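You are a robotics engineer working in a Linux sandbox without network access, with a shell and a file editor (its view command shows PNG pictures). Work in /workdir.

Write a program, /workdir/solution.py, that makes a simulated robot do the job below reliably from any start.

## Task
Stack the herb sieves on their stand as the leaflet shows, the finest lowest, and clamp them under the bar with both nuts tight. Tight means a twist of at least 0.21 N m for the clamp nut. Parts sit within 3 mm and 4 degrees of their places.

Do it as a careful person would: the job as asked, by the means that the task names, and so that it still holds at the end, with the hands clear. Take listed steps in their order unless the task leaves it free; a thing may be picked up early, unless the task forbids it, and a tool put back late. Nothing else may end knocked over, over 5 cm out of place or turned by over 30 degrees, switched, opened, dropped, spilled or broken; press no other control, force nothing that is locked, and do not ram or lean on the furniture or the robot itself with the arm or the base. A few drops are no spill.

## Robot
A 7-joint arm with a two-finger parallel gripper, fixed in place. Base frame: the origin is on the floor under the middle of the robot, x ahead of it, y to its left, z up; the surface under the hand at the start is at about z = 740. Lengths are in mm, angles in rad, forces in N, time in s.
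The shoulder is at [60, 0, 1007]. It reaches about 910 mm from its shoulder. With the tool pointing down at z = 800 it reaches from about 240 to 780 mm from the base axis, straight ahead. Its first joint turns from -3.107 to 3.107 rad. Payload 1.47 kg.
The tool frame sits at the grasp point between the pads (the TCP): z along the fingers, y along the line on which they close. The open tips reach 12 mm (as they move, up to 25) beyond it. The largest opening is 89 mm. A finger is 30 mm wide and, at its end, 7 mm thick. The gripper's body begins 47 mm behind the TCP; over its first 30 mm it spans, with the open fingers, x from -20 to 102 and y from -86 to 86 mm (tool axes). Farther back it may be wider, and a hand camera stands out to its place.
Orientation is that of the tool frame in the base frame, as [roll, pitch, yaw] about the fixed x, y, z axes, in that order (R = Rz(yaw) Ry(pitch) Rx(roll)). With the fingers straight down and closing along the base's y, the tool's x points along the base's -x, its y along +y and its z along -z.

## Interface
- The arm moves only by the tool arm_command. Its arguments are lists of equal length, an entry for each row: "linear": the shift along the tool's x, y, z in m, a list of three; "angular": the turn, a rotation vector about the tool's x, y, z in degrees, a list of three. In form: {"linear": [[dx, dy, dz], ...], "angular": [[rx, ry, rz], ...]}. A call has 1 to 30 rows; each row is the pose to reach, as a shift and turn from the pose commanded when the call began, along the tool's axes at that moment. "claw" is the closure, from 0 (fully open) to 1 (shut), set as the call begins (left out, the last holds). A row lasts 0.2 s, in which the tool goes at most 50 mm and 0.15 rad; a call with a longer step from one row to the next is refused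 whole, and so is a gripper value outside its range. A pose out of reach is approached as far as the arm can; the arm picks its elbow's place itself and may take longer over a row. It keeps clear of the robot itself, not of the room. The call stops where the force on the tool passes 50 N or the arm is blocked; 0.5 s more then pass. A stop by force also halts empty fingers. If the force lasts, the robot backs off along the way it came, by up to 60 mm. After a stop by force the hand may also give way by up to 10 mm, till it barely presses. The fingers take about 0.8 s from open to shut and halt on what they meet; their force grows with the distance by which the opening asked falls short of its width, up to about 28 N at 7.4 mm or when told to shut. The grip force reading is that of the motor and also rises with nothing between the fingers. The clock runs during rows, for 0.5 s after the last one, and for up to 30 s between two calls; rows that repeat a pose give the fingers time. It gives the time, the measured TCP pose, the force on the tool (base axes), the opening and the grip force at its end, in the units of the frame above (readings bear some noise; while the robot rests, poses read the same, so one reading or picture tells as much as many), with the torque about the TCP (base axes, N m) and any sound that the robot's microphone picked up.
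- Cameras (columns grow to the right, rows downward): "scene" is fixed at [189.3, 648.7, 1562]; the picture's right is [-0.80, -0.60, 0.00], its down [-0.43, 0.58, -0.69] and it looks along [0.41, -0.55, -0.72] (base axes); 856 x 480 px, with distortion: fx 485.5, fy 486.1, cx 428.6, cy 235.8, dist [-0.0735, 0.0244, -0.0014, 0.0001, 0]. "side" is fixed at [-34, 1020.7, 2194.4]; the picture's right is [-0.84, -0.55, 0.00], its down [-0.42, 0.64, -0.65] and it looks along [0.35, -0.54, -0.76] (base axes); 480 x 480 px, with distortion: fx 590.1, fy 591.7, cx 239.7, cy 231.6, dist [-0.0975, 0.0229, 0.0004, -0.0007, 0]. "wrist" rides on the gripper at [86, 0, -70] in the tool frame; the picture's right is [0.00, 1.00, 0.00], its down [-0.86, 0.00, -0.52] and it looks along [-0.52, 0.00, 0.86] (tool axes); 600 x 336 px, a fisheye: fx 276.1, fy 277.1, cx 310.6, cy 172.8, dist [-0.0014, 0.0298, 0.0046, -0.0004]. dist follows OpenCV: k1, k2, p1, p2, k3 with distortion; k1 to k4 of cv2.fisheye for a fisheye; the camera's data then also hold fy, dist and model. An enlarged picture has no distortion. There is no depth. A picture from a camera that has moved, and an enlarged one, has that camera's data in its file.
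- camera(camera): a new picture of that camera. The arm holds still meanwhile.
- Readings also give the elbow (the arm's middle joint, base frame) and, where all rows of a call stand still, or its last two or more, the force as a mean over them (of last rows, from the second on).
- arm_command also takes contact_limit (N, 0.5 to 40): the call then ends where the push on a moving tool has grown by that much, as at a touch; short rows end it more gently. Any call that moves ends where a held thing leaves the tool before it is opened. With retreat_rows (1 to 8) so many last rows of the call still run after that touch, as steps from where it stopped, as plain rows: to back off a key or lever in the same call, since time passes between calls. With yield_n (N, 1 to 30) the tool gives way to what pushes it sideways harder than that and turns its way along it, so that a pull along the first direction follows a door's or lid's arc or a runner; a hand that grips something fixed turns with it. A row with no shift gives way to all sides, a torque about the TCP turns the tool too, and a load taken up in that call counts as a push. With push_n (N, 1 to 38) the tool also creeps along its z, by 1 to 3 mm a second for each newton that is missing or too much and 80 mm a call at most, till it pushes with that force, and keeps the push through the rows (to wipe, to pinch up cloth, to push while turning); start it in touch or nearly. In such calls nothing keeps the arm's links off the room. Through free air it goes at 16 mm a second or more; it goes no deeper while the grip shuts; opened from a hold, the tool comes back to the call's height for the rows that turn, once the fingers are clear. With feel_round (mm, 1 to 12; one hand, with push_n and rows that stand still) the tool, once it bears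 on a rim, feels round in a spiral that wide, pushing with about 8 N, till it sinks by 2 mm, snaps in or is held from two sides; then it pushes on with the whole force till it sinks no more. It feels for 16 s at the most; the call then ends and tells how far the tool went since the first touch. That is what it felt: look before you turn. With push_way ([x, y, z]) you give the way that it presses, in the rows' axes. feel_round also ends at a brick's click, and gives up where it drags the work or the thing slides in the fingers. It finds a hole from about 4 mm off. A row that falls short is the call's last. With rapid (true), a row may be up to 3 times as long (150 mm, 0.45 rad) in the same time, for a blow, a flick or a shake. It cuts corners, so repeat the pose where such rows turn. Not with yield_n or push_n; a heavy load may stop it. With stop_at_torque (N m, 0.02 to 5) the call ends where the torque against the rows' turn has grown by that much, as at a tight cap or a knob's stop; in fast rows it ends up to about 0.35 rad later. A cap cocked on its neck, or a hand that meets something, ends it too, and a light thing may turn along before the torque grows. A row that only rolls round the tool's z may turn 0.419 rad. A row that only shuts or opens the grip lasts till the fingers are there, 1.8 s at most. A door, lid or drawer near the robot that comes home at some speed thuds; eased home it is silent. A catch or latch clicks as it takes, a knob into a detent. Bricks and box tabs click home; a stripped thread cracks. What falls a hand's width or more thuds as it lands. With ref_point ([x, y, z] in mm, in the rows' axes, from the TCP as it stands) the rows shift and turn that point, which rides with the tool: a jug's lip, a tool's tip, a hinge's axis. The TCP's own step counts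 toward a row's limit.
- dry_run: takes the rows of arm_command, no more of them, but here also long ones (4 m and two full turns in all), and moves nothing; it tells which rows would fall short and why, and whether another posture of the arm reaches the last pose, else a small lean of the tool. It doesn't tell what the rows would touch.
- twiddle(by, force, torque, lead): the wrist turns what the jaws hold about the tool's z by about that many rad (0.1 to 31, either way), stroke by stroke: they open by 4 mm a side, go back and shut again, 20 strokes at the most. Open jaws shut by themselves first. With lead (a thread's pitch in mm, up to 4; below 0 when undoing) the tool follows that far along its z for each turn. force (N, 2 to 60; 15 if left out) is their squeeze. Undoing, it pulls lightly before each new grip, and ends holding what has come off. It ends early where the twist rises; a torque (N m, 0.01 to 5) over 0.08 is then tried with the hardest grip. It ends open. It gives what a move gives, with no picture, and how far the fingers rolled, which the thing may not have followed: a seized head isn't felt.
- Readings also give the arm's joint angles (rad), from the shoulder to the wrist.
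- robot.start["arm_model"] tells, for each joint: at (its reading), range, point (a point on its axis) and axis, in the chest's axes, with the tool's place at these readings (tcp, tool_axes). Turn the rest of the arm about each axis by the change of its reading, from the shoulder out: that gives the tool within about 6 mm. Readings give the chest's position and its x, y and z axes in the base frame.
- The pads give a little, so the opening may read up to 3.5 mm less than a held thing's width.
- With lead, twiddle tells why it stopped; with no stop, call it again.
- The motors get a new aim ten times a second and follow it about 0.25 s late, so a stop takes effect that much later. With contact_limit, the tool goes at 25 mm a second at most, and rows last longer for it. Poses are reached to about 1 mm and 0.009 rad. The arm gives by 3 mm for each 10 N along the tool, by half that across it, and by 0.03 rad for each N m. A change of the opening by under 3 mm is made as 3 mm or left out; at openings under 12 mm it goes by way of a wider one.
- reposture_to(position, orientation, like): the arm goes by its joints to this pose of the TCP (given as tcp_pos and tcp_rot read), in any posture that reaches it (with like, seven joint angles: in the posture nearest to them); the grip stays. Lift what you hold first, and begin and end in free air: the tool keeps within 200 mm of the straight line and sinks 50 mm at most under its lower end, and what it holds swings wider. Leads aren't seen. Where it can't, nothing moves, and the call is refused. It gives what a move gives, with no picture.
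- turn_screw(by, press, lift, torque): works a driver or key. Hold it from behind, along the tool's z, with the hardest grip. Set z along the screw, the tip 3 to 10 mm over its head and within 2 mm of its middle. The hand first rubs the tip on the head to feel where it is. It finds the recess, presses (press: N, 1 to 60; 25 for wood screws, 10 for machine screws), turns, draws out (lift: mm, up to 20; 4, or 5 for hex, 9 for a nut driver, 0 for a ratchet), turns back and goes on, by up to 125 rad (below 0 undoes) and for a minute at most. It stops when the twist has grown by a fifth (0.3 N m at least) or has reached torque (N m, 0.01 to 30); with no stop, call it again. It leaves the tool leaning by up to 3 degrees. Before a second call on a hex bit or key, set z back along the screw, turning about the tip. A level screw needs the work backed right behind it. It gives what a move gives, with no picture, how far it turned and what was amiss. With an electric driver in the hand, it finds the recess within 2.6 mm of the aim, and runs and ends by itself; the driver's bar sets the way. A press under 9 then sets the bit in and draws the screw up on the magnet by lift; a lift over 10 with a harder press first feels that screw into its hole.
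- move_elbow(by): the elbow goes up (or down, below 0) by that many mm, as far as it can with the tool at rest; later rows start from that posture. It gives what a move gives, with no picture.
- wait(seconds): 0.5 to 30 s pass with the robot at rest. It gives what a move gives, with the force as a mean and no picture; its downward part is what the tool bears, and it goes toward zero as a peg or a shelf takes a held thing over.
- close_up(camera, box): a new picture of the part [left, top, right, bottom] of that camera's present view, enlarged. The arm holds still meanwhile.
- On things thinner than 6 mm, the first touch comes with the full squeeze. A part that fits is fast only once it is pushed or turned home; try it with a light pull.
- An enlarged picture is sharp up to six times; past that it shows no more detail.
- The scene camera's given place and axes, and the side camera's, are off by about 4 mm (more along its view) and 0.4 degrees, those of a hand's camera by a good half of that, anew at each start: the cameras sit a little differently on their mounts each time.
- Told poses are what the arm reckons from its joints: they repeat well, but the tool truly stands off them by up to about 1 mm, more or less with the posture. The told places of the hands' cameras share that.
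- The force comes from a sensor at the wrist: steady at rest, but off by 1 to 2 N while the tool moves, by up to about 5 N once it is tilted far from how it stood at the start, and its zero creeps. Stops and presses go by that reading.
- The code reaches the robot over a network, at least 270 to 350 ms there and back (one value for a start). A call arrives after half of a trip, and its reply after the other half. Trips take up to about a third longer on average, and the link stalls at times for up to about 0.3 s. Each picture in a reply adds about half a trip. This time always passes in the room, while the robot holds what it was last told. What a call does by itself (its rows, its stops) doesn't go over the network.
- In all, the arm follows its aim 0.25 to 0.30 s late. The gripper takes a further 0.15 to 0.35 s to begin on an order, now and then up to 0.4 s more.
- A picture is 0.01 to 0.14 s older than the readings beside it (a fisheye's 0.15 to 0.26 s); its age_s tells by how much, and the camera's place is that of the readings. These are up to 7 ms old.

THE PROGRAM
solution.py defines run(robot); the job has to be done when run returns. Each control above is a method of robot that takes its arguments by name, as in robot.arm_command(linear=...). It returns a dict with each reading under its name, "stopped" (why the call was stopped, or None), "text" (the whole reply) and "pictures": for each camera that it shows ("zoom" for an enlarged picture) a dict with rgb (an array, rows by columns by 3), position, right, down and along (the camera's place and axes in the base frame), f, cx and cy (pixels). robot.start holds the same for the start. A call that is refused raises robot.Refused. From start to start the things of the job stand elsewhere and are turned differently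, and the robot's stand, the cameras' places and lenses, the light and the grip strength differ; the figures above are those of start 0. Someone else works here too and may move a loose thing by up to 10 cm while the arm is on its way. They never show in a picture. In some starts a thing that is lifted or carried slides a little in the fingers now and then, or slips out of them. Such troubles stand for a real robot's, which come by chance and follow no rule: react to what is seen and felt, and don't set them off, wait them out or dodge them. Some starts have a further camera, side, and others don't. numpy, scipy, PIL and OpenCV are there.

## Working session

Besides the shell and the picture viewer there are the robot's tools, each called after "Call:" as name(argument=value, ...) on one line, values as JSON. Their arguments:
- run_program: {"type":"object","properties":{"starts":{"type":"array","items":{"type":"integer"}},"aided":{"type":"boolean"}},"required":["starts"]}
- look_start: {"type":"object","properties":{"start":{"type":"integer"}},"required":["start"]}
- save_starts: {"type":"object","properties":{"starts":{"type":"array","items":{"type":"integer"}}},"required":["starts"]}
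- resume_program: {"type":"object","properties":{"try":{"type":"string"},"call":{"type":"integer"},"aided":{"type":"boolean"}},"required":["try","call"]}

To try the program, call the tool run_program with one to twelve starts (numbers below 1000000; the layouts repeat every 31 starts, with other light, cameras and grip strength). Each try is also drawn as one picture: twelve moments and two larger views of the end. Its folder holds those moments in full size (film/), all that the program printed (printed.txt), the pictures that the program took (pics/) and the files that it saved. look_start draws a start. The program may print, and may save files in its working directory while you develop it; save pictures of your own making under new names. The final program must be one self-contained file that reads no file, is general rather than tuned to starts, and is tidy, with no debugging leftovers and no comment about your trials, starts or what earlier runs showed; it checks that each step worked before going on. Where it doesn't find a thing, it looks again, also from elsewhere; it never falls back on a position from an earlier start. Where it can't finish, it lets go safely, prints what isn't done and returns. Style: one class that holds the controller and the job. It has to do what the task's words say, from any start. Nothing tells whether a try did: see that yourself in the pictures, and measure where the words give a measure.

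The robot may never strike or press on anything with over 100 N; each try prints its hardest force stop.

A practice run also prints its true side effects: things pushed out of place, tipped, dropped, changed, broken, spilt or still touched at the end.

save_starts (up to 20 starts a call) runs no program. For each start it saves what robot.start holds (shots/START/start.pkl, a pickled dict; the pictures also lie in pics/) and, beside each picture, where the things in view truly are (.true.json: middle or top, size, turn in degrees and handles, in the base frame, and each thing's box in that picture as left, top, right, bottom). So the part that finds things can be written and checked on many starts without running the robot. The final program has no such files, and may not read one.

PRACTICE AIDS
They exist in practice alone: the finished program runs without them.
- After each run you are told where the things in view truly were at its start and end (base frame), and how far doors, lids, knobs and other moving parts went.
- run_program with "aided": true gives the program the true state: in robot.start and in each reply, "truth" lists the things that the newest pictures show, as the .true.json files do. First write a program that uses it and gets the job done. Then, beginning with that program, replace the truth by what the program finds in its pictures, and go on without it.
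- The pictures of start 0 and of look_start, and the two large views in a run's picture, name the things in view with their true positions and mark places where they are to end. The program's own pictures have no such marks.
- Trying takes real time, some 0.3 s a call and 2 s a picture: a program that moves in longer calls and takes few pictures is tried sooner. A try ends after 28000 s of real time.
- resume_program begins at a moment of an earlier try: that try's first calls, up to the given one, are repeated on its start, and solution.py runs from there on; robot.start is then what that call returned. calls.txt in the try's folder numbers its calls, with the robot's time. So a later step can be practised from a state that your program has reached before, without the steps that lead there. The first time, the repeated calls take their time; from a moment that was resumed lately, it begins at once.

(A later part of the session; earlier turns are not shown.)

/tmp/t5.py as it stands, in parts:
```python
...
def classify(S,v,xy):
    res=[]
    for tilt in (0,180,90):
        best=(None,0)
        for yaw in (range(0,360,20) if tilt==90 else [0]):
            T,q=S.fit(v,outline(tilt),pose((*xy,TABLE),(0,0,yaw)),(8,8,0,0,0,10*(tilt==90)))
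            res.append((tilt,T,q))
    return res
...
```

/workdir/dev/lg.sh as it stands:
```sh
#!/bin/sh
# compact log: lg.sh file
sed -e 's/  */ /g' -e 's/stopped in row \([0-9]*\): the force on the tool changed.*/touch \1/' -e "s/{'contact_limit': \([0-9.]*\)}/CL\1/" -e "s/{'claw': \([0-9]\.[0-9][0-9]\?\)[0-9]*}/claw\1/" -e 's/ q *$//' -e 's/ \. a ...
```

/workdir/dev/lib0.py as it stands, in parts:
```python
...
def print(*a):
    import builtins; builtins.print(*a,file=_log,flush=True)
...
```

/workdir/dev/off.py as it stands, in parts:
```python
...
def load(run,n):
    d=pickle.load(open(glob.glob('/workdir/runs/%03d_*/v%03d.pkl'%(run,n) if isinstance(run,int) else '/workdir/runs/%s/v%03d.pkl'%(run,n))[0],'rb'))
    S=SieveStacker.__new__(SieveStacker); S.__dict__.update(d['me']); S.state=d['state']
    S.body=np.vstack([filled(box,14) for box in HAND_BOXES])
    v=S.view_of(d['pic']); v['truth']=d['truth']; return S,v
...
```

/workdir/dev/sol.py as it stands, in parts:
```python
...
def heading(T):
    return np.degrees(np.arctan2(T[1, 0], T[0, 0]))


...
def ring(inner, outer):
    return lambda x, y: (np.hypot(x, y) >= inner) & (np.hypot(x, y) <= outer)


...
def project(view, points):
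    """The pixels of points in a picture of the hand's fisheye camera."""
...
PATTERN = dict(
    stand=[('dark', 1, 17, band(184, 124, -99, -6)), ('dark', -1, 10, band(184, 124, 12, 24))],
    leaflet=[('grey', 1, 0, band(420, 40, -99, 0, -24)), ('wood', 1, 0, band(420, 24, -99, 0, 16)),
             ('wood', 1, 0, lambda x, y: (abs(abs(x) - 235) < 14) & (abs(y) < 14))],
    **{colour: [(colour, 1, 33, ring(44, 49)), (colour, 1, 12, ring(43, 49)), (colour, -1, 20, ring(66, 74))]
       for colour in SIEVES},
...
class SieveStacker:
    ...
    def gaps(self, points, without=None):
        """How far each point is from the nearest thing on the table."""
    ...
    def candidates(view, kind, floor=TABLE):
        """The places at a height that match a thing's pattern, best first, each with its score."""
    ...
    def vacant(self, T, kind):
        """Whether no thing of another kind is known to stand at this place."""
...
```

```bash
cd /workdir && cat dev/dbg.py dev/off.py dev/exp.py dev/mk.sh dev/noclamp.py dev/sm.py dev/ll.sh; cat /tmp/t5.py; ls runs; ls dev
```

```text
# ---- development hooks
import time as _time, pickle as _pickle, traceback as _tb
np.set_printoptions(precision=1, suppress=True, linewidth=200)
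_log = open('log.txt', 'w'); _depth = [0]; _pic = [0]; _views = {}
def _say(*a): print('  ' * _depth[0] + ' '.join(str(x) for x in a), file=_log, flush=True)
def _fmt(x):
    if isinstance(x, np.ndarray) and x.shape == (4, 4):
        return '<%.1f %.1f %.1f y%.1f s%.1f>' % (*x[:3, 3], heading(x), slant(x))
    if isinstance(x, np.ndarray) and x.size > 8: return 'arr%d' % len(x)
    if isinstance(x, dict): return 'view%s' % x.get('n', '')
    if isinstance(x, (list, tuple)): return '(' + ' '.join(_fmt(y) for y in x[:8]) + ')'
    if isinstance(x, (float, np.floating)): return '%.2f' % x
    return str(x)
def _wrap(name):
    f = getattr(SieveStacker, name)
    def g(self, *a, **k):
        _say('>', name, _fmt(a), 't=%.0f' % self.state['time']); _depth[0] += 1
        try: r = f(self, *a, **k)
        finally: _depth[0] -= 1
        extra = ''
        if name == 'calibrate': extra = 'fix %s %s stand %s' % (self.fix[:3, 3], np.round(turn_of(self.fix), 2).tolist(), _fmt(self.stand))
        if name in ('detect',): extra = _fmt(self.stand) + _fmt(self.leaflet) + ' '.join(k + _fmt(T) for k, T in self.loose if k in a[1])
        if name in ('see_held', 'pick') and self.in_hand is not None: extra = '%s %s' % (self.in_hand[:3, 3], turn_of(pose(turn=(180, 0, 0)) @ self.in_hand))
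        _say('<', name, _fmt(r), extra)
        return r
    setattr(SieveStacker, name, g)
for _n in 'survey detect calibrate see_stand see_held locate plan_grip pick let_go set_down fetch lower sits stack start_nut screw travel see_nut inspect find_stand clamp drag'.split():
    if hasattr(SieveStacker, _n): _wrap(_n)
_call = SieveStacker.call
_KNOWN = ('text', 'truth', 'pictures', 'chest axes', 'chest position', 'elbow', 'joint angles', 'tcp_pos', 'tcp_rot', 'force', 'torque', 'opening', 'stopped', 'time', 'mean force', 'finger_force', "joints allow a turn about the tool's z of")
def _c(self, control, aim=None, **k):
    old = self.state; r = _call(self, control, aim, **k); s = self.state
    if s is old: _say('REFUSED', control)
    _say('.', control[:5], len(k.get('linear', [])) or '', {q: v for q, v in k.items() if q not in ('linear', 'angular', 'position', 'orientation', 'like')} or '', _fmt(self.tool), 'rd', (self.reading() - self.tool)[:3, 3], 'F', s['force'], 'T', s['torque'], 'op', s['opening'],
         'q', np.round(s['joint angles'], 1).tolist() if control == 'reposture_to' else '', 'STOP ' + s['stopped'][:110] if s['stopped'] else '', {x: v for x, v in s.items() if x not in _KNOWN and not x.startswith('stopped in')} or '')
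    return r
SieveStacker.call = _c
_look0 = SieveStacker.look
class _Spy:
    def __init__(s, r): s.r = r
    def camera(s, **k):
        s.last = s.r.camera(**k); return s.last
def _look(self):
    real, before = self.robot, self.tool; self.robot = spy = _Spy(real)
    try: v = _look0(self)
    finally: self.robot = real
    r = spy.last; p = r['pictures']['wrist']; _pic[0] += 1; v['n'] = _pic[0]
    _pickle.dump(dict(pic=p, state={k: x for k, x in self.state.items() if k != 'pictures'}, truth=r.get('truth'),
                      me={k: getattr(self, k) for k in ('fix', 'tool', 'stand', 'leaflet', 'held', 'in_hand', 'loose', 'stacked', 'nuts', 'shoulder', 'stand_lost')}), open('v%03d.pkl' % _pic[0], 'wb'))
    _say('* look', _pic[0], 'e', (v['tool'] - before)[:3, 3], '%.2f' % norm(turn_of(inv(before) @ v['tool'])), ' '.join('%s%s t%s' % (t['name'].replace('sieve ', '').replace('clamp ', '').replace(' sieve', ''), (*map(int, t['centre'][:2]), int(t['foot_top_z'][0])), t['tilt']) for t in r.get('truth') or [] if norm(np.array(t['centre'][:2]) - self.tool[:2, 3]) < 90 and self.tool[2, 3] < 1050))
    return v
SieveStacker.look = _look
_fit = SieveStacker.fit
def _f(self, view, outline, T, spread):
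    r = _fit(self, view, outline, T, spread)
    d = inv(T) @ r[0]
    if spread[0] != 12: _say('~ fit', len(outline), _fmt(r[0]), 'd', d[:3, 3], turn_of(d), 'q %.2f' % r[1])
    n = view.get('n', 0)
    im = _views.setdefault(n, cv2.resize(view['rgb'].astype(np.uint8), None, fx=2, fy=2, interpolation=cv2.INTER_CUBIC))
    e = self.edges(view, outline, r[0], 1.5)
    for u, w, s in zip(project(view, moved(r[0], e['points'])), e['weight'], e['seen']):
        if s: cv2.circle(im, tuple(np.round(2 * u + 0.5).astype(int)), 1, (255, 0, 255) if w > 0.3 else (0, 255, 255), -1)
    cv2.imwrite('o%03d.jpg' % n, im[..., ::-1])
    for k in list(_views)[:-8]: del _views[k]
    return r
SieveStacker.fit = _f
_run = run
def run(robot):
    t = _time.process_time()
    try: _run(robot)
    except Exception: _say(_tb.format_exc()); print('EXC', _tb.format_exc()[-300:])
    _say('cpu', _time.process_time() - t)
import sys,pickle,glob,time,os; sys.path.insert(0,'/workdir/dev')
from sol import *
from PIL import Image
np.set_printoptions(precision=2, suppress=True, linewidth=190)
def load(run,n):
    d=pickle.load(open(glob.glob('/workdir/runs/%03d_*/v%03d.pkl'%(run,n) if isinstance(run,int) else '/workdir/runs/%s/v%03d.pkl'%(run,n))[0],'rb'))
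    S=SieveStacker.__new__(SieveStacker); S.__dict__.update(d['me']); S.state=d['state']
    S.body=np.vstack([filled(box,14) for box in HAND_BOXES])
    v=S.view_of(d['pic']); v['truth']=d['truth']; return S,v
def unwrap(v,T,z=33,r0=42,r1=56,k=10,n=800):
    a,r=np.meshgrid(np.linspace(0,2*np.pi,n),np.arange(r0,r1,1/k))
    im=sample(v['rgb'],project(v,moved(T,np.dstack([r*np.cos(a),r*np.sin(a),0*r+z])))).astype(np.uint8)
    return im
def overlay(S,v,outline,T,k=2):
    im=cv2.resize(v['rgb'].astype(np.uint8),None,fx=k,fy=k,interpolation=cv2.INTER_CUBIC)
    e=S.edges(v,outline,T,1.5)
    for u,w,s in zip(project(v,moved(T,e['points'])),e['weight'],e['seen']):
        if s: cv2.circle(im,tuple(np.round(k*u+(k-1)/2).astype(int)),1,(255,0,255) if w>0.3 else (0,255,255),-1)
    return im

def _restore(robot, path):
    d = _pickle.load(open(path, 'rb'))
    S = SieveStacker.__new__(SieveStacker); S.__dict__.update(d['me']); S.robot = robot; S.state = robot.start if 'tcp_pos' in robot.start else d['state']
    S.body = np.vstack([filled(box, 14) for box in HAND_BOXES]); S.tool = S.reading()
    return S
def spin(S, angle, step=22, **k):
    n = int(abs(angle) / step - 1e-6) + 1
    T = S.tool
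    return S.follow([T @ pose(turn=(0, 0, angle * i / n)) for i in range(1, n + 1)], rows=min(30, int(170 / step)), **k)
def yaws(S):
    r = S.robot.camera(camera='wrist')
    _say('YAW', [(t['name'][6:9], t['yaw'], t['tilt']) for t in r['truth'] if 'nut' in t['name'] or 'stand' in t['name'] or 'bar' in t['name']], 'hand %.1f' % heading(S.reading()))
#!/bin/sh
cat /workdir/dev/sol.py /workdir/dev/dbg.py > /workdir/solution.py

SieveStacker.clamp = lambda self: _say('> clamp () t=%.0f' % self.state['time'])
import sys,re
for f in sys.argv[1:]:
    L=open(f+'/log.txt').read().split('\n'); print('==',f)
    out=[];cur=''; mins={}
    for i,l in enumerate(L):
        s=' '.join(l.split())
        m=re.match(r'> (stack|start_nut|clamp) \((\S*)\) t=(\d+)',s)
        if m: out.append('\n %s@%s:'%(m[2] or m[1],m[3]))
        if s.startswith('< calibrate'): out.append(s[2:])
        if s.startswith('> survey') and len(out)>0: out.append('SURVEY')
        if s.startswith('> set_down'): out.append('setdown')
        if s.startswith('> find_stand'): out.append('FINDSTAND')
        if re.match(r'< (pick|lower|see_held|see_stand|travel) False',s): out.append(s.split()[1].upper()+'-FAIL(L%d)'%(i+1))
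        if s.startswith('< inspect None'): out.append('INSPECT-NONE(L%d)'%(i+1))
        if s.startswith('< see_held True'):
            v=[float(x) for x in re.findall(r'-?\d+\.\d*',s)]; p=re.search(r'd \[(.*?)\] \[(.*?)\] q (\S+)',L[i-1]); d=[float(x) for x in (p[1]+' '+p[2]).split()]
            out.append('h%s'%p[3][1:]+('(SLID %s %s L%d)'%(' '.join(p[1].split()),' '.join(p[2].split()),i+1) if max(map(abs,d))>2.2 else ''))
        if s.startswith('~ fit') and not L[i+1].strip().startswith('< see_held'): out.append(s.split()[-1][1:] if s.split()[-1]!='1.00' else '1')
        if 'STOP' in s and 'force on the tool changed' not in s and 'twidd' not in s: out.append('STOP[%s]L%d'%(s.split('STOP')[1][:90],i+1))
        elif re.search(r"\{'(?!contact_limit|claw|by|seconds|fingers r|stopped in row)",s) : out.append('X[%s]L%d'%(s[s.rindex('{'):][:100],i+1))
        if s.startswith('. twidd'):
            out.append('tw%s'%re.search(r"'fingers rolled': ([-\d.]+)",s)[1][:4]+('T' if 'torque asked' in s else '['+s.split('STOP')[1].split('{')[0]+']' if 'STOP' in s else ''))
        if s.startswith('< see_nut'): out.append('n'+s.split()[2])
        if 'REFUSED' in s or 'Error' in s: out.append(s[:100])
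        if s.startswith('cpu'): out.append(s[:8])
    print(' '.join(out))
#!/bin/sh
sed -n "$2p" /workdir/runs/$1/log.txt | sed "s/{'stopped in row.*//" > /tmp/x.txt; /workdir/dev/lg.sh /tmp/x.txt | grep -v claw | sed -e 's/rd \[[^]]*\]//' -e 's/ T \[[^]]*\]//' -e 's/ q *$//' | cut -c1-${3:-200}
import sys; sys.path.insert(0,'/workdir/dev')
from off import *
def lying(tilt):
    a=np.radians(tilt); h=max(14.5*np.sin(a)+5.25*abs(np.cos(a)),8.5*np.sin(a)+10.75*np.cos(a))
    return pose((0,0,h),(0,-tilt,0))@pose((0,0,-10.75))
def face(o,s): o=o.copy(); o[:,6:]=(0,0,s); return o
def outline(tilt):
    if tilt==0: return OUTLINE['nut']
    if tilt==180: return carried(lying(180),np.vstack([circle(14.3,5.5),circle(8.5,0),circle(4.85,0)]))
    hub=circle(8.5,0,NEAR); hub[:,8]=-2
    o=carried(lying(tilt),np.vstack([circle(14.6,16,NEAR),circle(14.6,5.5,NEAR),hub,face(circle(4.85,16),1),face(circle(4.85,0),-1)]))
    return o
def classify(S,v,xy):
    res=[]
    for tilt in (0,180,90):
        best=(None,0)
        for yaw in (range(0,360,20) if tilt==90 else [0]):
            T,q=S.fit(v,outline(tilt),pose((*xy,TABLE),(0,0,yaw)),(8,8,0,0,0,10*(tilt==90)))
            res.append((tilt,T,q))
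    return res
if __name__=='__main__':
  ims=[]
  for run,ns,xy,tag in (('019_start7',(7,8,9,10,11,12,18,19),(562,277),'edge y29'),('019_start7',(2,3),(647,326),'over'),('018_start7',(60,62),(647,326),'over'),('018_start7',(54,55),(626,366),'up'),('019_start7',(24,),(562,278),'up')):
    for n in ns:
        S,v=load(run,n); t=time.time(); res=classify(S,v,xy)
        e=sorted([r for r in res if r[0]==90],key=lambda r:-r[2])
        other=[r for r in e if abs(wrapped(heading(r[1])-heading(e[0][1])))>40][0]
        print(tag,n,'up %.2f over %.2f edge %.2f'%(res[0][2],res[1][2],e[0][2]),e[0][1][:2,3],'%.0f'%heading(e[0][1]),'| 2nd %.2f %.0f'%(other[2],heading(other[1])),'%.1fs'%(time.time()-t))
002_start0
003_start0
004_start0
005_start8
006_start12
006_start14
006_start15
006_start16
006_start17
006_start19
006_start2
006_start5
006_start7
006_start9
007_start8
008_start0
009_start0
010_start0
011_start0
012_start5
012_start9
013_start5
014_start5
015_start5
016_start1
016_start3
017_start1
017_start3
018_start10
018_start11
018_start12
018_start13
018_start2
018_start4
018_start6
018_start7
019_start7
dbg.py
e1.py
e2.py
e3.py
e4.py
e5.py
e6.py
exp.py
lg.sh
lib0.py
ll.sh
ly.sh
mk.sh
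mont.py
noclamp.py
off.py
p1.py
sm.py
sol.py
sol_v1.py
sol_v2.py
vis.py
vt.py
```

View /workdir/start0/pics/000_scene.png

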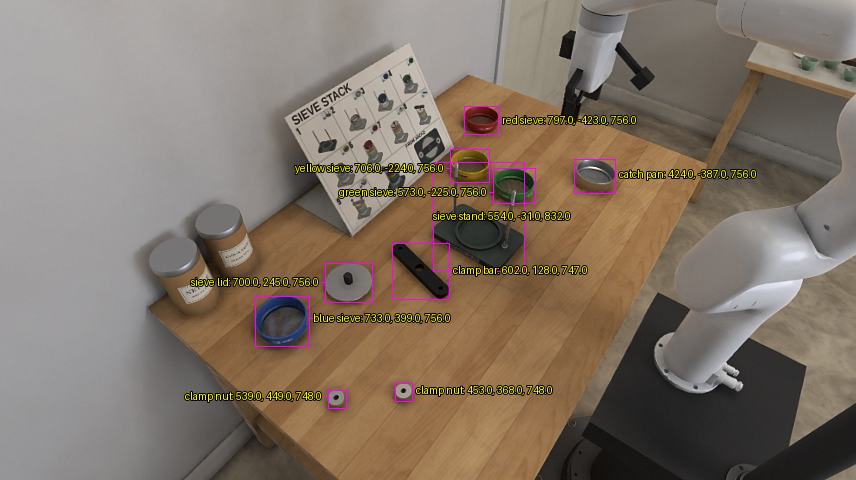

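```bash
cd /workdir && cat dev/e6.py dev/e5.py; ls runs/019_start7 | head -50; python3 dev/sm.py runs/018_*
```

```text
def run(robot):
    S = SieveStacker(robot); D = []
    S.stand = pose((554.2, -31.3, 740), (0, 0, -1.4))
    S.swing_to(hand((554, -31, 1040), 40))
    rng = np.random.default_rng(1)
    cmd = np.zeros(3)
    def rec(tag):
        a = dict(S.state); r = robot.camera(camera='wrist')
        D.append((tag, cmd.copy(), {k: a[k] for k in ('tcp_pos', 'tcp_rot', 'joint angles')}, {k: r.get(k) for k in ('tcp_pos', 'tcp_rot', 'joint angles', 'text')}, r['pictures']['wrist']))
    rec('start')
    steps = [(0,0,40),(0,0,0),(0,0,5),(0,0,5),(0,0,5),(0,0,0),(0.5,0,0),(0.5,0,0),(0.5,0,0),(0,1,0),(0,-1,0),(-1.5,0,0),(0,0,-15),(0,0,0),(30,0,0),(-30,0,0),(0,30,0),(0,-30,0),(0,0,0),(0,0,2),(0,0,2)]
    for d in steps:
        S.call('arm_command', linear=[[x / 1000 for x in d]], angular=[[0, 0, 0]]); cmd = cmd + d
        rec(d)
    import pickle; pickle.dump((D, robot.start), open('data.pkl', 'wb'))
def run(robot):
    b=B(robot)
    def fine(p,R):
        b.go(p,R); b.go(p,R)
    def tr(name,cam='scene'):
        r=robot.camera(camera=cam)
        return [t for t in r['truth'] if t['name']==name]
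    def txt(r): print('   >>',{k:v for k,v in r.items() if k not in('truth','text','pictures','chest axes','chest position','elbow','joint angles')})
    S=np.array([578,-20.,0]); al=-84; ax=ori(al)[:,0]
    name='red sieve'; c=np.array(tr(name)[0]['centre'])
    b.go([500,-300,1010],ori(0))
    for k in range(3):
        R=ori(az(c)+85); y=R[:,1]; s=1 if y@(c-[60,0,756])>0 else -1
        g=c-s*48.5*y
        b.go([g[0],g[1],840],R,claw=0.75); fine([g[0],g[1],840],R)
        for z in (825,810,795,781):
            b.go([g[0],g[1],z],R,step=15,contact_limit=6); b.show('down'); c2=np.array(tr(name,'wrist')[0]['centre']); print(c2)
        if np.linalg.norm(c2-c)<2: break
        c=c2; b.go(b.p+[0,0,60])
    b.claw(1.0,2); b.show('grip'); b.go(b.p+[0,0,40]); b.go([500,-300,1010],ori(0))
    R=ori(al); y=R[:,1]; g=S-s*48.5*y
    b.go([g[0],g[1],1010],R); fine([g[0],g[1],904+14],R); b.cam()
    b.go([g[0],g[1],900],R,step=2,contact_limit=5); b.show('placed'); b.claw(0.8,2); b.go(b.p+[0,0,50],R,step=15); print(tr(name,'wrist'))
    b.go([g[0],g[1],1010],R)
    c=np.array([645,170,756]); R=ori(az(c))
    b.go([c[0],c[1],1010],R,claw=0.5); fine([c[0],c[1],840],R)
    b.go([c[0],c[1],779],R,step=15,contact_limit=6); b.show('lid down'); b.cam(); b.claw(1.0,2); b.show('grip')
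    b.go([c[0],c[1],1010],R); R=ori(al); b.go([S[0],S[1],1010],R); fine([S[0],S[1],928+14],R); b.cam()
    b.go([S[0],S[1],922],R,step=2,contact_limit=5); b.show('placed'); b.claw(0.6,2); b.go(b.p+[0,0,50],R,step=15); print(tr('sieve lid','wrist'))
    b.go([S[0],S[1],1010],R)
    t=tr('clamp bar')[0]; c=np.array(t['centre']); R=ori(near(t['yaw'],az(c)))
    b.go([c[0],c[1],1010],R,claw=0.35); fine([c[0],c[1],860],R)
    b.go([c[0],c[1],768],R,step=15,contact_limit=6); b.show('bar down'); b.cam(); b.claw(1.0,2); b.show('grip')
    b.go([c[0],c[1],1010],R); R=ori(al); b.go([S[0],S[1],1010],R); fine([S[0],S[1],925+28+5],R); b.show('bar hover'); b.cam()
    b.go([S[0],S[1],920],R,step=2,contact_limit=6); b.show('bar placed'); print(tr('clamp bar','wrist'))
    b.claw(0.45,2); b.go(b.p+[0,0,60],R,step=15); print(tr('clamp bar','wrist'))
    b.go([S[0],S[1],1010],R)
    c=np.array([697,278,748.]); R=ori(az(c))
    b.go([600,200,1010],R,claw=0.4); fine([c[0],c[1],820],R)
    b.go([c[0],c[1],768],R,step=15,contact_limit=6); b.show('nut down'); b.cam(); b.claw(1.0,2); b.show('grip')
    b.go(b.p+[0,0,40]); b.go([600,200,1010],R); T=S-70*ax; R=ori(0); b.go([T[0],T[1],1010],R); fine([T[0],T[1],925+28+5],R); b.show('nut hover'); pic=b.cam(); b.zoom(pic,cube([T[0],T[1],930],20,15))
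    b.go([T[0],T[1],940],R,step=1,contact_limit=4); b.show('nut touch'); print(tr('clamp nut','wrist'))
    for k in range(3):
        r=b.upd(robot.twiddle(by=6.28,lead=1.25,torque=0.3)); txt(r); print(tr('clamp nut','wrist'))
calls.txt
film
film.png
log.txt
pics
printed.txt
solution.py
v001.pkl
v002.pkl
v003.pkl
v004.pkl
v005.pkl
v006.pkl
v007.pkl
v008.pkl
v009.pkl
v010.pkl
v011.pkl
v012.pkl
v013.pkl
v014.pkl
v015.pkl
v016.pkl
v017.pkl
v018.pkl
v019.pkl
v020.pkl
v021.pkl
v022.pkl
v023.pkl
v024.pkl
== runs/018_start10
.95 .71 .87 .87 .94 .99 .87 .70 .74 .91 .80 .69 calibrate True fix [0.1 0.2 0.3] [-0.14, 0.06, 0.01] stand <512.0 -63.3 740.0 y77.0 s0.1> 
 pan@35: .67 .69 h.77 .87 .76 .97 
 blue@70: .80 .82 h.71 .88 .67 .97 
 green@104: .80 .73 h.73 .93 .61 .91 
 yellow@136: .83 .82 h.79 .95 .78 .90 
 red@168: .76 .69 setdown .68 .69 h.71 .95 .71 .90 
 lid@229: .72 .78 setdown .78 .79 h.84 .89 .90 .89 
 bar@291: .93 .88 h.96 .83 .97 .91 
 70.00@328: .88 .89 h.82 .98 
 -70.00@370: .86 .90 h.83 .63 
 clamp@415: cpu 18.5
== runs/018_start11
.96 .85 .96 .92 .91 1 .91 .80 .74 .95 .81 .76 calibrate True fix [ 2.4 -1.6 -0.4] [-0.19, 0.02, -0.01] stand <497.4 33.1 740.0 y94.1 s0.1> 
 pan@37: .81 .76 h.79 .89 .82 .97 
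 blue@73: .83 .78 h.73 .93 .61 .98 
 green@106: .80 .76 h.74 .95 .70 .94 
 yellow@141: .81 .80 h.75 .98 .84 .90 
 red@177: .73 .76 setdown .77 .78 h.72 .98 .73 .91 
 lid@242: .91 .88 setdown .85 .75 h.87 .89 .91 .90 
 bar@305: .97 .93 h.95 .77 .97 .89 
 70.00@341: .95 .95 h.90 .98 
 -70.00@385: .93 .95 h.87 .60 
 clamp@430: cpu 19.5
== runs/018_start12
.92 .92 .83 .91 .98 .97 .87 .96 .88 .96 .79 .86 calibrate True fix [-1.7 3.2 -2.3] [-0.23, -0.08, -0.03] stand <431.5 112.6 740.0 y153.9 s0.0> 
 pan@36: .83 .81 h.89 .92 .88 .97 
 blue@73: .69 .75 h.80 .88 .82 .96 
 green@105: .81 .79 h.85 .92 .78 .90 
 yellow@139: .85 .82 h.74 .95 .84 .88 
 red@173: .80 .77 h.81 .96 .79 .87 
 lid@206: .87 .82 setdown .80 .77 h.87 .88 .94 .87 
 bar@270: .90 .79 h.85 .74 .90 .71 .91 .82 h.88 .65 .93 .74 .94 .72 h.94 .25 .98 .89 .82 
 70.00@359: .93 .96 h.84 .98 
 -70.00@403: .92 .94 h.94 .00 .93 
 clamp@449: cpu 20.5
== runs/018_start13
.95 .79 .89 .94 .91 .99 .92 .97 .75 .97 .67 .94 calibrate True fix [ 1.3 -0.8 -1.5] [-0.02, 0.45, 0.03] stand <439.8 115.4 740.0 y126.6 s0.1> 
 pan@34: REFUSED reposture_to .82 .70 h.80 .93 .83 .98 
 blue@74: .77 .76 h.79 .90 .75 .97 
 green@108: .79 .78 h.85 .94 .73 .92 
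 yellow@140: .82 .80 h.80 .95 .82 .92 
 red@176: .76 .80 h.85 .93 .80 .89 
 lid@212: .91 .83 setdown .75 .76 h.88 .89 .93 .90 
 bar@274: .90 .71 h.97 .88 .90 .90 
 70.00@312: .95 .96 h.92 .99 
 -70.00@357: .94 .97 h.97 .44 .94 
 clamp@398: cpu 18.1
== runs/018_start2
.95 .70 .78 .83 .72 .79 .91 .62 .65 .92 .66 .71 calibrate True fix [-0.4 -0.1 -3.7] [-0.12, -0.23, -0.15] stand <436.6 66.5 740.0 y38.6 s0.1> 
 pan@43: .12 PICK-FAIL(L58) .71 .75 h.83 .86 .78 .97 
 blue@90: .66 .74 h.67(SLID -0. 0.2 -3.1 0.2 0.8 0. L152) .89 .59 .95 .58 .49 PICK-FAIL(L186) .59 .96 
 green@135: REFUSED reposture_to .70 .72 h.80(SLID 0.4 -0.4 -3.3 -0.2 0.3 -0. L238) .90 .62 .91 
 yellow@171: .80 .69 h.72 .94 .68 .90 
 red@204: .60 .70 setdown .68 .67 h.70 .97 .70 .91 
 lid@267: .79 .79 setdown .74 .75 h.81 .87 .90 .90 
 bar@330: .85 .76 h.93 .90 .89 .89 
 70.00@367: .80 .81 h.81(SLID -2.1 0. -1.4 -0.3 2.4 -0. L598) .73 
 -70.00@412: .87 .89 h.93 .95 h.91(SLID -2.3 -0. -9.3 0.1 1.6 0. L659) .94 
 clamp@462: cpu 21.9
== runs/018_start4
.95 .76 .91 .92 .87 .72 .89 .97 .83 .90 .93 .90 calibrate True fix [ 1.1 2.3 -0.1] [0.27, 0.1, 0.03] stand <499.1 -142.2 740.0 y164.6 s0.1> 
 pan@38: .72 .70 h.80(SLID -1.2 -0.1 -4.8 -0.5 -0.4 0. L69) .89 .86 .96 
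 blue@69: .77 .79 h.77 .86 .70 .94 
 green@99: .76 .71 h.74 .92 h.74(SLID -0.3 0. -4.4 -0.1 -0. 0. L193) .93 .73 .89 
 yellow@135: .78 .72 h.74(SLID -0. -0.2 -7.2 -0.1 -0.8 -0. L250) .92 h.77(SLID -0.1 -0.1 -3.3 -0. 0.2 -0. L260) .93 .84 .87 
 red@170: .76 .83 setdown .75 .77 h.78 .94 .78 .88 
 lid@228: .81 .74 h.90 .87 .93 .88 
 bar@258: .94 .88 STOP[ stopped in row 2: the held thing left the tool; the commanded pose is now the measured on]L456 PICK-FAIL(L457) SURVEY .92 .87 h.90 .71 .95 .76 
 70.00@330: .92 .06 PICK-FAIL(L550) .94 .94 h.90 .99 
 -70.00@384: .93 .95 h.88 .48 
 clamp@428: cpu 22.9
== runs/018_start6
.96 .72 .93 .90 .96 .98 .93 .63 .79 .95 .90 .74 calibrate True fix [-0.3 -0.3 -3.2] [0.19, -0.09, -0.03] stand <509.5 42.3 740.0 y63.2 s0.1> 
 pan@35: .80 .78 h.81 .88 .86 .98 
 blue@73: .74 .79 STOP[ stopped in row 4: the held thing left the tool; the commanded pose is now the measured on]L120 TRAVEL-FAIL(L121) LOWER-FAIL(L122) .40 .61 .97 INSPECT-NONE(L137) SURVEY .76 .84 h.77 .92 .77 .98 
 green@144: .78 .81 h.75 .95 .72 .93 
 yellow@177: .80 .84 h.90 .93 .84 .87 
 red@214: .86 .66 setdown .77 .81 h.75 .95 .81 .90 
 lid@274: .84 .76 setdown .81 .79 h.87 .91 .93 .90 
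 bar@335: .90 .65 h.98 .89 .91 .89 
 70.00@372: .94 .94 h.90 .98 
 -70.00@416: .94 .93 h.89 .95 
 clamp@463: cpu 24.2
== runs/018_start7
.97 .85 .77 .90 .67 .92 .94 .85 .86 .93 .87 .95 calibrate True fix [-1. 0.6 -2.9] [0.08, 0.22, 0.04] stand <510.0 -7.1 740.0 y17.7 s0.0> 
 pan@34: .79 .73 h.88 .89 .86 .96 
 blue@67: .77 .72 h.76 .89 .75 .97 
 green@97: .81 .78 h.73(SLID -0.6 0.4 -2.9 0.5 0. 0. L185) .92 .70 .92 
 yellow@128: .62 .86 h.83(SLID -0.3 0.3 -4.1 -0. -0.6 0. L243) .93 .79 .89 
 red@159: .82 .62 setdown STOP[ stopped in row 7: the held thing left the tool; the commanded pose is now the measured on]L293 TRAVEL-FAIL(L294) .75 .79 h.74 .92 .77 .91 
 lid@216: .71 .86 setdown .81 .76 h.88 .90 .94 .90 
 bar@276: .92 .76 h.93 .91 .97 .88 
 70.00@312: .94 .94 h.93(SLID -1.7 -0. -3.9 -0.2 1.4 -0. L541) .60 
 -70.00@353: .94 .95 PICK-FAIL(L581) SURVEY .49 PICK-FAIL(L612) .49 PICK-FAIL(L632) .49 PICK-FAIL(L652) .49 PICK-FAIL(L672) .47 PICK-FAIL(L692) .54 .43 PICK-FAIL(L716) .47 PICK-FAIL(L736) cpu 23.5
```

```bash
cd /workdir && tail -60 runs/019_start7/solution.py; dev/ll.sh 019_start7 1,200 180 | head -120; ls shots | head -40
```

```text
    n = view.get('n', 0)
    im = _views.setdefault(n, cv2.resize(view['rgb'].astype(np.uint8), None, fx=2, fy=2, interpolation=cv2.INTER_CUBIC))
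    e = self.edges(view, outline, r[0], 1.5)
    for u, w, s in zip(project(view, moved(r[0], e['points'])), e['weight'], e['seen']):
        if s: cv2.circle(im, tuple(np.round(2 * u + 0.5).astype(int)), 1, (255, 0, 255) if w > 0.3 else (0, 255, 255), -1)
    cv2.imwrite('o%03d.jpg' % n, im[..., ::-1])
    for k in list(_views)[:-8]: del _views[k]
    return r
SieveStacker.fit = _f
_run = run
def run(robot):
    t = _time.process_time()
    try: _run(robot)
    except Exception: _say(_tb.format_exc()); print('EXC', _tb.format_exc()[-300:])
    _say('cpu', _time.process_time() - t)

def _restore(robot, path):
    d = _pickle.load(open(path, 'rb'))
    S = SieveStacker.__new__(SieveStacker); S.__dict__.update(d['me']); S.robot = robot; S.state = robot.start if 'tcp_pos' in robot.start else d['state']
    S.body = np.vstack([filled(box, 14) for box in HAND_BOXES]); S.tool = S.reading()
    return S
def spin(S, angle, step=22, **k):
    n = int(abs(angle) / step - 1e-6) + 1
    T = S.tool
    return S.follow([T @ pose(turn=(0, 0, angle * i / n)) for i in range(1, n + 1)], rows=min(30, int(170 / step)), **k)
def yaws(S):
    r = S.robot.camera(camera='wrist')
    _say('YAW', [(t['name'][6:9], t['yaw'], t['tilt']) for t in r['truth'] if 'nut' in t['name'] or 'stand' in t['name'] or 'bar' in t['name']], 'hand %.1f' % heading(S.reading()))
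def nuts(S, tag):
    r = S.robot.camera(camera='wrist')
    _say('NUT', tag, [(t['centre'], t['yaw'], t['tilt'], t['foot_top_z']) for t in r['truth'] if 'nut' in t['name'] and t['centre'][0] > 0 and t['centre'][2] < 900])
def pad(c, yaw, lean, a, t):
    return hand(c, yaw, lean) @ pose((15 - a, 0, t - finger_tip(29.6)))
def quarter(S, c, yaw, a, t, c2):
    S.set_fingers(46)
    tool = pad(c, yaw, 60, a, t)
    S.travel(raised(tool, 45)); S.look()
    S.feel(tool, 5); S.look()
    S.set_fingers(0); S.call('wait', seconds=0.5); nuts(S, 'closed')
    S.move(raised(S.tool, 48)); S.look(); nuts(S, 'lifted')
    goal = pad(c2, yaw, -30, a, t)
    S.move(raised(goal, 45)); S.look(); nuts(S, 'turned')
    S.move(raised(goal, 12))
    S.feel(raised(goal, -6), 4, 2.0); S.look(); nuts(S, 'down %s' % (S.tool - goal)[:3, 3])
    S.set_fingers(43); S.move(raised(S.tool, 45)); S.look(); nuts(S, 'free')
def _run(robot):
    S = _restore(robot, '/workdir/runs/018_start7/v073.pkl'); S.loose = []
    c = np.array([648.2, 327.8, 745.25]); yaw = S.bearing(pose(c))
    S.look_down(pose(c), 320)
    c2 = np.array([560, 280, 754.5])
    quarter(S, c, yaw, 4.4, 0.8, c2)
    for y in (0, 45, 90, 135, -150):
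        S.move(raised(S.tool, 0) if S.tool[2, 3] > 900 else raised(S.tool, 30)) if y == 0 else None
        S.move(hand(c2 + [0, 0, 75], yaw + y)); S.look()
    S.look_down(pose(c2), 320)
    for d in ((100, 0), (0, 120), (0, -120)):
        S.look_down(pose(c2 + [*d, 0]), 375)
    S.look_down(pose(c2), 320)
    quarter(S, c2, yaw, 14, 2.6, np.array([560, 280, 750.75]))
    S.move(hand(c2 + [0, 0, 75], yaw)); S.look()
. repos <575.3 287.2 1060.0 y29.1 s31.0>  F [0.1, 0.3, -0.2] op 52.4 q [0.4, 0.0, 0.1, 2.0, -0.0, 0.6, -0.0] 
* look 1 e [-0.6 -1.6 0.2] 0.14 
> travel (<634.8 320.3 811.4 y29.1 s60.0>) t=488
 . 6 <634.8 320.3 811.4 y29.1 s60.0>  F [0.0, 0.3, -0.4] op 46.4
* look 2 e [-1. -0.5 -0.2] 0.29 nut(648, 329, 740) t180
. arm_c 9 CL5 <634.8 320.3 766.4 y29.1 s60.0>  F [-0.3, 0.4, -0.5] op 46.4
* look 3 e [ 0. -0.2 -0.4] 0.31 nut(648, 329, 740) t180
. wait {'seconds': 0.5} <635.3 321.6 766.2 y29.5 s60.0>  F [0.0, 0.3, -0.4] op 29.6
NUT closed [([648.0, 329.0, 748.0], -84.0, 180, [740.0, 756.0])]
. arm_c 2 <635.3 321.6 814.2 y29.5 s60.0>  F [-0.5, 0.6, -1.0] op 29.6
* look 4 e [-0.3 -1.9 -0.6] 0.11 nut(649, 329, 788) t180
NUT lifted [([649.0, 329.0, 796.0], -84.0, 180, [788.0, 804.0])]
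. arm_c 12 <578.8 291.0 814.8 y29.3 s28.5>  F [0.1, 0.1, -1.4] op 29.2
* look 5 e [ 0.7 -0.9 0.4] 0.16 nut(563, 283, 780) t92
NUT turned [([563.0, 283.0, 800.0], -60.0, 92, [780.0, 819.0])]
. arm_c 1 <576.7 290.1 793.8 y29.3 s29.5>  F [0.3, 0.0, -1.0] op 29.2 q {'out of reach, approached as far as the arm can': 'row 1 (row 1: the arm is stretched; short by 11.0 mm and
. arm_c 15 CL4 <578.1 290.2 769.7 y29.1 s30.0>  F [1.0, 0.7, 2.3] op 29.2 q STOP touch 15
* look 6 e [-1.5 -2. -0.4] 0.24 nut(560, 280, 735) t90
NUT down [-1.2 -1.2 -0.4] [([560.0, 280.0, 755.0], -60.0, 90, [735.0, 774.0])]
. arm_c 2 <577.2 289.0 814.5 y29.2 s29.9>  F [0.2, 0.2, -0.6] op 42.4
* look 7 e [-2. -2.2 -2.5] 0.14 nut(561, 279, 736) t90
NUT free [([561.0, 279.0, 754.0], -60.0, 90, [736.0, 773.0])]
. arm_c 1 <575.0 287.9 811.9 y29.4 s29.7>  F [0.2, 0.1, -0.6] op 42.4 q {'out of reach, approached as far as the arm can': 'row 1 (row 1: the arm is stretched; short by 30.0 mm and
. arm_c 4 <560.0 280.0 829.5 y29.1 s0.0>  F [0.4, -0.3, -0.4] op 42.4
* look 8 e [-0.6 -0.7 0.6] 0.26 nut(561, 279, 736) t90
. arm_c 6 <560.0 280.0 829.5 y74.1 s0.0>  F [0.5, 0.0, -0.4] op 42.4
* look 9 e [-0.1 -0.3 -0.7] 0.26 nut(561, 279, 736) t90
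. arm_c 6 <560.0 280.0 829.5 y119.1 s0.0>  F [0.4, -0.2, -0.9] op 42.4
* look 10 e [ 0.3 -0.4 0.4] 0.22 nut(561, 279, 736) t90
. arm_c 6 <560.0 280.0 829.5 y164.1 s0.0>  F [0.0, -0.4, -0.7] op 42.4
* look 11 e [-0.1 0.2 0.5] 0.24 nut(561, 279, 736) t90
. arm_c 22 <560.0 280.1 829.6 y-10.1 s0.0>  F [0.0, -0.1, 0.1] op 42.4
. arm_c 14 <560.0 280.0 829.5 y-120.9 s0.0>  F [0.1, 0.0, -0.5] op 42.4
* look 12 e [0.7 0.4 0.1] 0.31 nut(561, 279, 736) t90
. arm_c 7 <560.4 280.2 1039.6 y-121.0 s0.2>  F [-0.3, -0.1, -0.7] op 42.4
. repos <498.9 245.8 1060.0 y29.2 s31.0>  F [0.1, -0.1, -0.4] op 42.4 q [0.5, -0.3, 0.0, 2.3, 0.0, 0.6, -0.0] 
* look 13 e [-0.3 -1.9 0.1] 0.08 
. repos <594.6 249.5 1115.0 y25.0 s31.0>  F [0.1, 0.0, -0.8] op 42.4 q [0.5, -0.0, -0.0, 1.8, 0.0, 0.8, -0.0] 
* look 14 e [ 0. -1.9 0.8] 0.08 
. repos <505.3 356.3 1115.0 y38.7 s31.0>  F [-0.2, 0.0, -0.5] op 42.4 q [0.6, -0.1, 0.1, 1.9, 0.0, 0.8, -0.0] 
* look 15 e [ 0.7 -2.5 -0.7] 0.09 
. repos <493.3 138.7 1115.0 y17.7 s31.0>  F [-0.1, -0.1, -0.4] op 42.4 q [-0.2, -0.5, 0.4, 2.3, 0.3, 0.8, -0.2] 
* look 16 e [-0.5 -1.8 -0.4] 0.20 
. repos <498.9 245.8 1060.0 y29.2 s31.0>  F [-0.1, 0.1, -0.4] op 42.4 q [0.5, -0.3, -0.0, 2.3, -0.0, 0.6, 0.0] 
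* look 17 e [-0.7 -1.5 0.3] 0.32 
> travel (<543.7 270.9 811.4 y29.1 s60.0>) t=556
 . 6 <543.7 270.9 811.4 y29.1 s60.0>  F [-0.1, 0.3, -0.2] op 45.6
* look 18 e [-0.4 -1.2 -0.1] 0.24 nut(561, 279, 736) t90
. arm_c 9 CL5 <543.7 270.9 766.4 y29.1 s60.0>  F [-0.2, 0.2, -0.4] op 45.6
* look 19 e [-0.6 -0.3 -0.4] 0.25 nut(561, 279, 736) t90
. wait {'seconds': 0.5} <543.8 272.3 766.4 y28.9 s59.8>  F [0.0, 0.2, -0.2] op 29.2
NUT closed [([560.0, 282.0, 755.0], -60.0, 90, [736.0, 773.0])]
. arm_c 2 <543.8 272.3 814.4 y28.9 s59.8>  F [-0.3, 0.4, -1.0] op 29.2
* look 20 e [-0.9 -1.7 -0.9] 0.05 nut(559, 282, 784) t90
NUT lifted [([559.0, 282.0, 802.0], -60.0, 90, [784.0, 821.0])]
. arm_c 12 <570.4 285.8 814.4 y29.1 s30.0>  F [0.1, 0.4, -1.6] op 29.2
* look 21 e [0.5 0.5 0.1] 0.37 nut(560, 281, 789) t1
NUT turned [([560.0, 281.0, 797.0], -45.0, 1, [789.0, 805.0])]
. arm_c 1 <570.4 285.8 781.4 y29.1 s30.0>  F [0.8, 0.5, 1.1] op 29.2
. arm_c 10 CL4 <570.4 285.8 768.4 y29.1 s30.0>  F [0.2, -0.4, 0.0] op 29.2 q STOP touch 10
* look 22 e [ 0.6 -0.7 0.1] 0.24 nut(560, 280, 743) t0
NUT down [ 0.3 -0.4 -0.9] [([560.0, 280.0, 751.0], -45.0, 0, [743.0, 759.0])]
. arm_c 2 <570.7 285.4 813.5 y29.1 s30.1>  F [0.1, 0.4, -0.2] op 43.2
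* look 23 e [ 0. -0.4 -0.3] 0.11 nut(561, 280, 740) t0
NUT free [([561.0, 280.0, 748.0], -47.0, 0, [740.0, 756.0])]
. arm_c 4 <560.0 280.0 829.5 y29.1 s0.0>  F [0.3, -0.4, -0.1] op 43.6
* look 24 e [-0.4 0.1 0.5] 0.14 nut(561, 280, 740) t0
cpu 0.9107637179999999
0
1
10
11
12
13
14
15
16
17
18
19
2
3
4
5
6
7
8
9
```

```bash
cd /workdir && cat > /tmp/t6.py <<'EOF'
import sys; sys.path.insert(0,'/tmp')
from t5 import *
ims=[]
for n in (1,13,14,15,16,17):
    S,v=load('019_start7',n)
    c=S.candidates(v,'nut')
    print(n,[('%.2f'%s,T[:2,3].round(0).tolist()) for s,T in c])
    xy=(648,328) if n==1 else (561,279)
    res=classify(S,v,xy); e=sorted([r for r in res if r[0]==90],key=lambda r:-r[2])
    print('   up %.2f over %.2f edge %.2f'%(res[0][2],res[1][2],e[0][2]),e[0][1][:2,3],'%.0f'%heading(e[0][1]))
    u=project(v,np.array([*xy,750.])).astype(int)
    ims.append(cv2.resize(v['rgb'][u[1]-24:u[1]+24,u[0]-24:u[0]+24].astype(np.uint8),None,fx=4,fy=4,interpolation=cv2.INTER_CUBIC))
Image.fromarray(np.hstack(ims)).save('/tmp/a.png')
EOF
python3 /tmp/t6.py
```

```text
1 [('1.00', [647.0, 327.0]), ('0.45', [929.0, 336.0]), ('0.36', [779.0, -195.0]), ('0.35', [779.0, 201.0]), ('0.35', [785.0, -135.0]), ('0.35', [944.0, 201.0]), ('0.33', [989.0, 207.0]), ('0.33', [989.0, 240.0])]
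   up 0.79 over 0.74 edge 0.71 [645.7  329.37] 138
13 [('0.59', [545.0, -201.0]), ('0.52', [539.0, -105.0]), ('0.51', [557.0, 276.0]), ('0.45', [779.0, -195.0]), ('0.45', [509.0, -219.0]), ('0.41', [620.0, -162.0]), ('0.39', [593.0, -171.0]), ('0.36', [776.0, 198.0])]
   up 0.61 over 0.48 edge 0.87 [557.12 276.23] 33
14 [('0.63', [560.0, 276.0]), ('0.46', [554.0, -135.0]), ('0.43', [788.0, -135.0]), ('0.37', [932.0, 339.0]), ('0.35', [782.0, 15.0]), ('0.35', [782.0, -198.0]), ('0.34', [782.0, 201.0]), ('0.33', [923.0, 372.0])]
   up 0.56 over 0.51 edge 0.81 [558.19 275.67] 33
15 [('0.47', [989.0, 282.0]), ('0.42', [959.0, 321.0]), ('0.40', [602.0, -192.0]), ('0.40', [779.0, -195.0]), ('0.35', [779.0, 201.0]), ('0.34', [944.0, 204.0]), ('0.34', [989.0, 204.0]), ('0.34', [923.0, 444.0])]
   up 0.76 over 0.58 edge 0.93 [557.86 276.25] 30
16 [('0.66', [560.0, 276.0]), ('0.59', [554.0, -108.0]), ('0.56', [470.0, -135.0]), ('0.52', [539.0, -33.0]), ('0.43', [779.0, -195.0]), ('0.38', [599.0, -57.0]), ('0.34', [779.0, 33.0]), ('0.33', [986.0, -426.0])]
   up 0.70 over 0.42 edge 0.74 [562.93 274.03] 180
17 [('0.58', [545.0, -201.0]), ('0.53', [539.0, -105.0]), ('0.52', [560.0, 276.0]), ('0.47', [779.0, -195.0]), ('0.44', [509.0, -219.0]), ('0.39', [623.0, -165.0]), ('0.36', [593.0, -171.0]), ('0.36', [776.0, 201.0])]
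   up 0.50 over 0.44 edge 0.88 [557.57 275.77] 33
```

View /tmp/a.png

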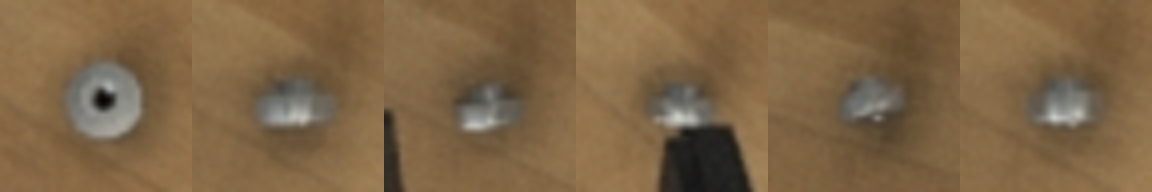

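```bash
cd /workdir && cat > /tmp/t7.py <<'EOF'
import sys; sys.path.insert(0,'/workdir/dev')
from off import *
import sol
from multiprocessing import Pool
PATTERN['blob']=[('metal',1,15,ring(0,7)),('wood',1,8,ring(24,32))]
def job(a):
    run,n=a
    S,v=load(run,n)
    if v['T'][2,3]<1000: return []
    nuts=[np.array(t['centre']) for t in v['truth'] if 'nut' in t['name']]
    out=[]
    for s,T in S.candidates(v,'blob'):
        d=min([norm(T[:2,3]-c[:2]) for c in nuts]+[999])
        if d<15 or S.stand is None or S.vacant(T,'nut'): out.append((run,n,round(float(s),2),d<15,T[:2,3].tolist()))
    return out
if __name__=='__main__':
    jobs=[(os.path.basename(os.path.dirname(f)),int(f[-7:-4])) for f in sorted(glob.glob('runs/01[789]_*/v*.pkl'))]
    with Pool(8) as p: R=sum(p.map(job,jobs),[])
    print('019',[r[1:3] for r in R if r[0][:3]=='019' and r[3]])
    print('true',np.percentile([r[2] for r in R if r[3]],[0,5,25,50]))
    for r in sorted([r for r in R if not r[3]],key=lambda r:-r[2])[:25]: print(r)
EOF
nproc; time python3 /tmp/t7.py
```

```text
2
019 [(1, 0.95), (13, 1.0), (14, 1.0), (15, 0.4), (16, 1.0), (17, 1.0)]
true [0.4  0.74 0.93 0.96]
('017_start3', 21, 0.93, np.False_, [599.0, -48.0])
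('018_start2', 4, 0.92, np.False_, [347.0, -93.0])
('018_start2', 5, 0.92, np.False_, [347.0, 135.0])
('018_start2', 9, 0.91, np.False_, [392.0, -60.0])
('018_start12', 18, 0.9, np.False_, [542.0, 189.0])
('018_start2', 17, 0.9, np.False_, [545.0, 27.0])
('018_start4', 18, 0.89, np.False_, [458.0, -6.0])
('017_start1', 7, 0.88, np.False_, [704.0, -123.0])
('018_start12', 4, 0.88, np.False_, [584.0, 126.0])
('018_start12', 6, 0.88, np.False_, [515.0, -15.0])
('018_start12', 7, 0.88, np.False_, [626.0, 18.0])
('018_start6', 5, 0.88, np.False_, [380.0, -24.0])
('017_start1', 5, 0.87, np.False_, [311.0, -6.0])
('017_start1', 6, 0.87, np.False_, [293.0, -129.0])
('017_start3', 7, 0.87, np.False_, [347.0, -57.0])
('018_start12', 6, 0.87, np.False_, [266.0, 105.0])
('018_start13', 6, 0.87, np.False_, [302.0, 153.0])
('018_start6', 6, 0.87, np.False_, [386.0, -159.0])
('018_start6', 7, 0.87, np.False_, [641.0, 111.0])
('018_start7', 5, 0.87, np.False_, [311.0, 15.0])
('017_start1', 2, 0.86, np.False_, [362.0, -108.0])
('017_start3', 8, 0.86, np.False_, [344.0, -186.0])
('018_start10', 6, 0.86, np.False_, [407.0, -258.0])
('018_start11', 5, 0.86, np.False_, [419.0, 240.0])
('018_start12', 4, 0.86, np.False_, [335.0, 249.0])
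real	0m13.396s
user	0m21.911s
sys	0m4.290s
```

```bash
cd /workdir && cat > /tmp/t7.py <<'EOF'
import sys; sys.path.insert(0,'/workdir/dev'); sys.path.insert(0,'/tmp')
from t5 import *
import sol
from multiprocessing import Pool
PATTERN['blob']=[('metal',1,15,ring(0,7)),('wood',1,8,ring(24,32))]
def job(a):
    run,n=a
    S,v=load(run,n)
    if v['T'][2,3]<1100 or len(S.stacked)<5: return []
    nuts=[np.array(t['centre']) for t in v['truth'] if 'nut' in t['name']]
    out=[]
    for s,T in S.candidates(v,'blob'):
        d=min([norm(T[:2,3]-c[:2]) for c in nuts]+[999])
        if s>0.5 and (d>15 or run[:3]=='019') and S.vacant(T,'nut'):
            q=max(r[2] for r in classify(S,v,T[:2,3]))
            g=S.gaps(np.linspace(T[:3,3]+[0,0,60],v['T'][:3,3],40)).min()
            out.append((run,n,round(float(s),2),round(q,2),round(g),bool(d<15),T[:2,3].tolist()))
    return out
if __name__=='__main__':
    jobs=[(os.path.basename(os.path.dirname(f)),int(f[-7:-4])) for f in sorted(glob.glob('runs/01[789]_*/v*.pkl'))]
    with Pool(2) as p: R=sum(p.map(job,jobs),[])
    for r in sorted(R,key=lambda r:-r[2]-r[3])[:25]: print(*r)
EOF
time python3 /tmp/t7.py
```

```text
019_start7 13 1.0 0.88 195 True [560.0, 276.0]
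019_start7 17 1.0 0.88 196 True [560.0, 276.0]
019_start7 14 1.0 0.81 196 True [560.0, 276.0]
019_start7 16 1.0 0.75 159 True [560.0, 276.0]
019_start7 1 0.95 0.79 138 True [647.0, 318.0]
018_start4 38 0.86 0.83 15 False [371.0, -294.0]
018_start4 38 0.85 0.8 15 False [599.0, -357.0]
018_start4 46 0.64 0.88 6 False [350.0, 3.0]
017_start1 45 0.69 0.81 5 False [575.0, -276.0]
018_start7 36 0.57 0.93 9 False [533.0, -144.0]
017_start1 42 0.67 0.82 5 False [575.0, -267.0]
017_start3 44 0.69 0.79 151 False [929.0, 381.0]
018_start4 47 0.74 0.73 8 False [551.0, -249.0]
018_start12 41 0.72 0.74 48 False [920.0, 471.0]
017_start3 47 0.69 0.76 150 False [932.0, 378.0]
018_start2 51 0.71 0.73 129 False [305.0, 639.0]
017_start1 45 0.67 0.76 92 False [929.0, 336.0]
018_start7 57 0.64 0.79 69 False [917.0, 465.0]
017_start1 42 0.66 0.76 92 False [929.0, 336.0]
017_start1 50 0.66 0.76 25 False [926.0, 360.0]
018_start12 41 0.7 0.71 80 False [911.0, 585.0]
018_start7 44 0.69 0.72 14 False [920.0, 360.0]
018_start7 57 0.57 0.84 54 False [992.0, 480.0]
018_start4 49 0.66 0.74 67 False [917.0, 372.0]
018_start4 43 0.67 0.72 67 False [917.0, 372.0]
real	1m21.316s
user	2m9.019s
sys	0m3.100s
```

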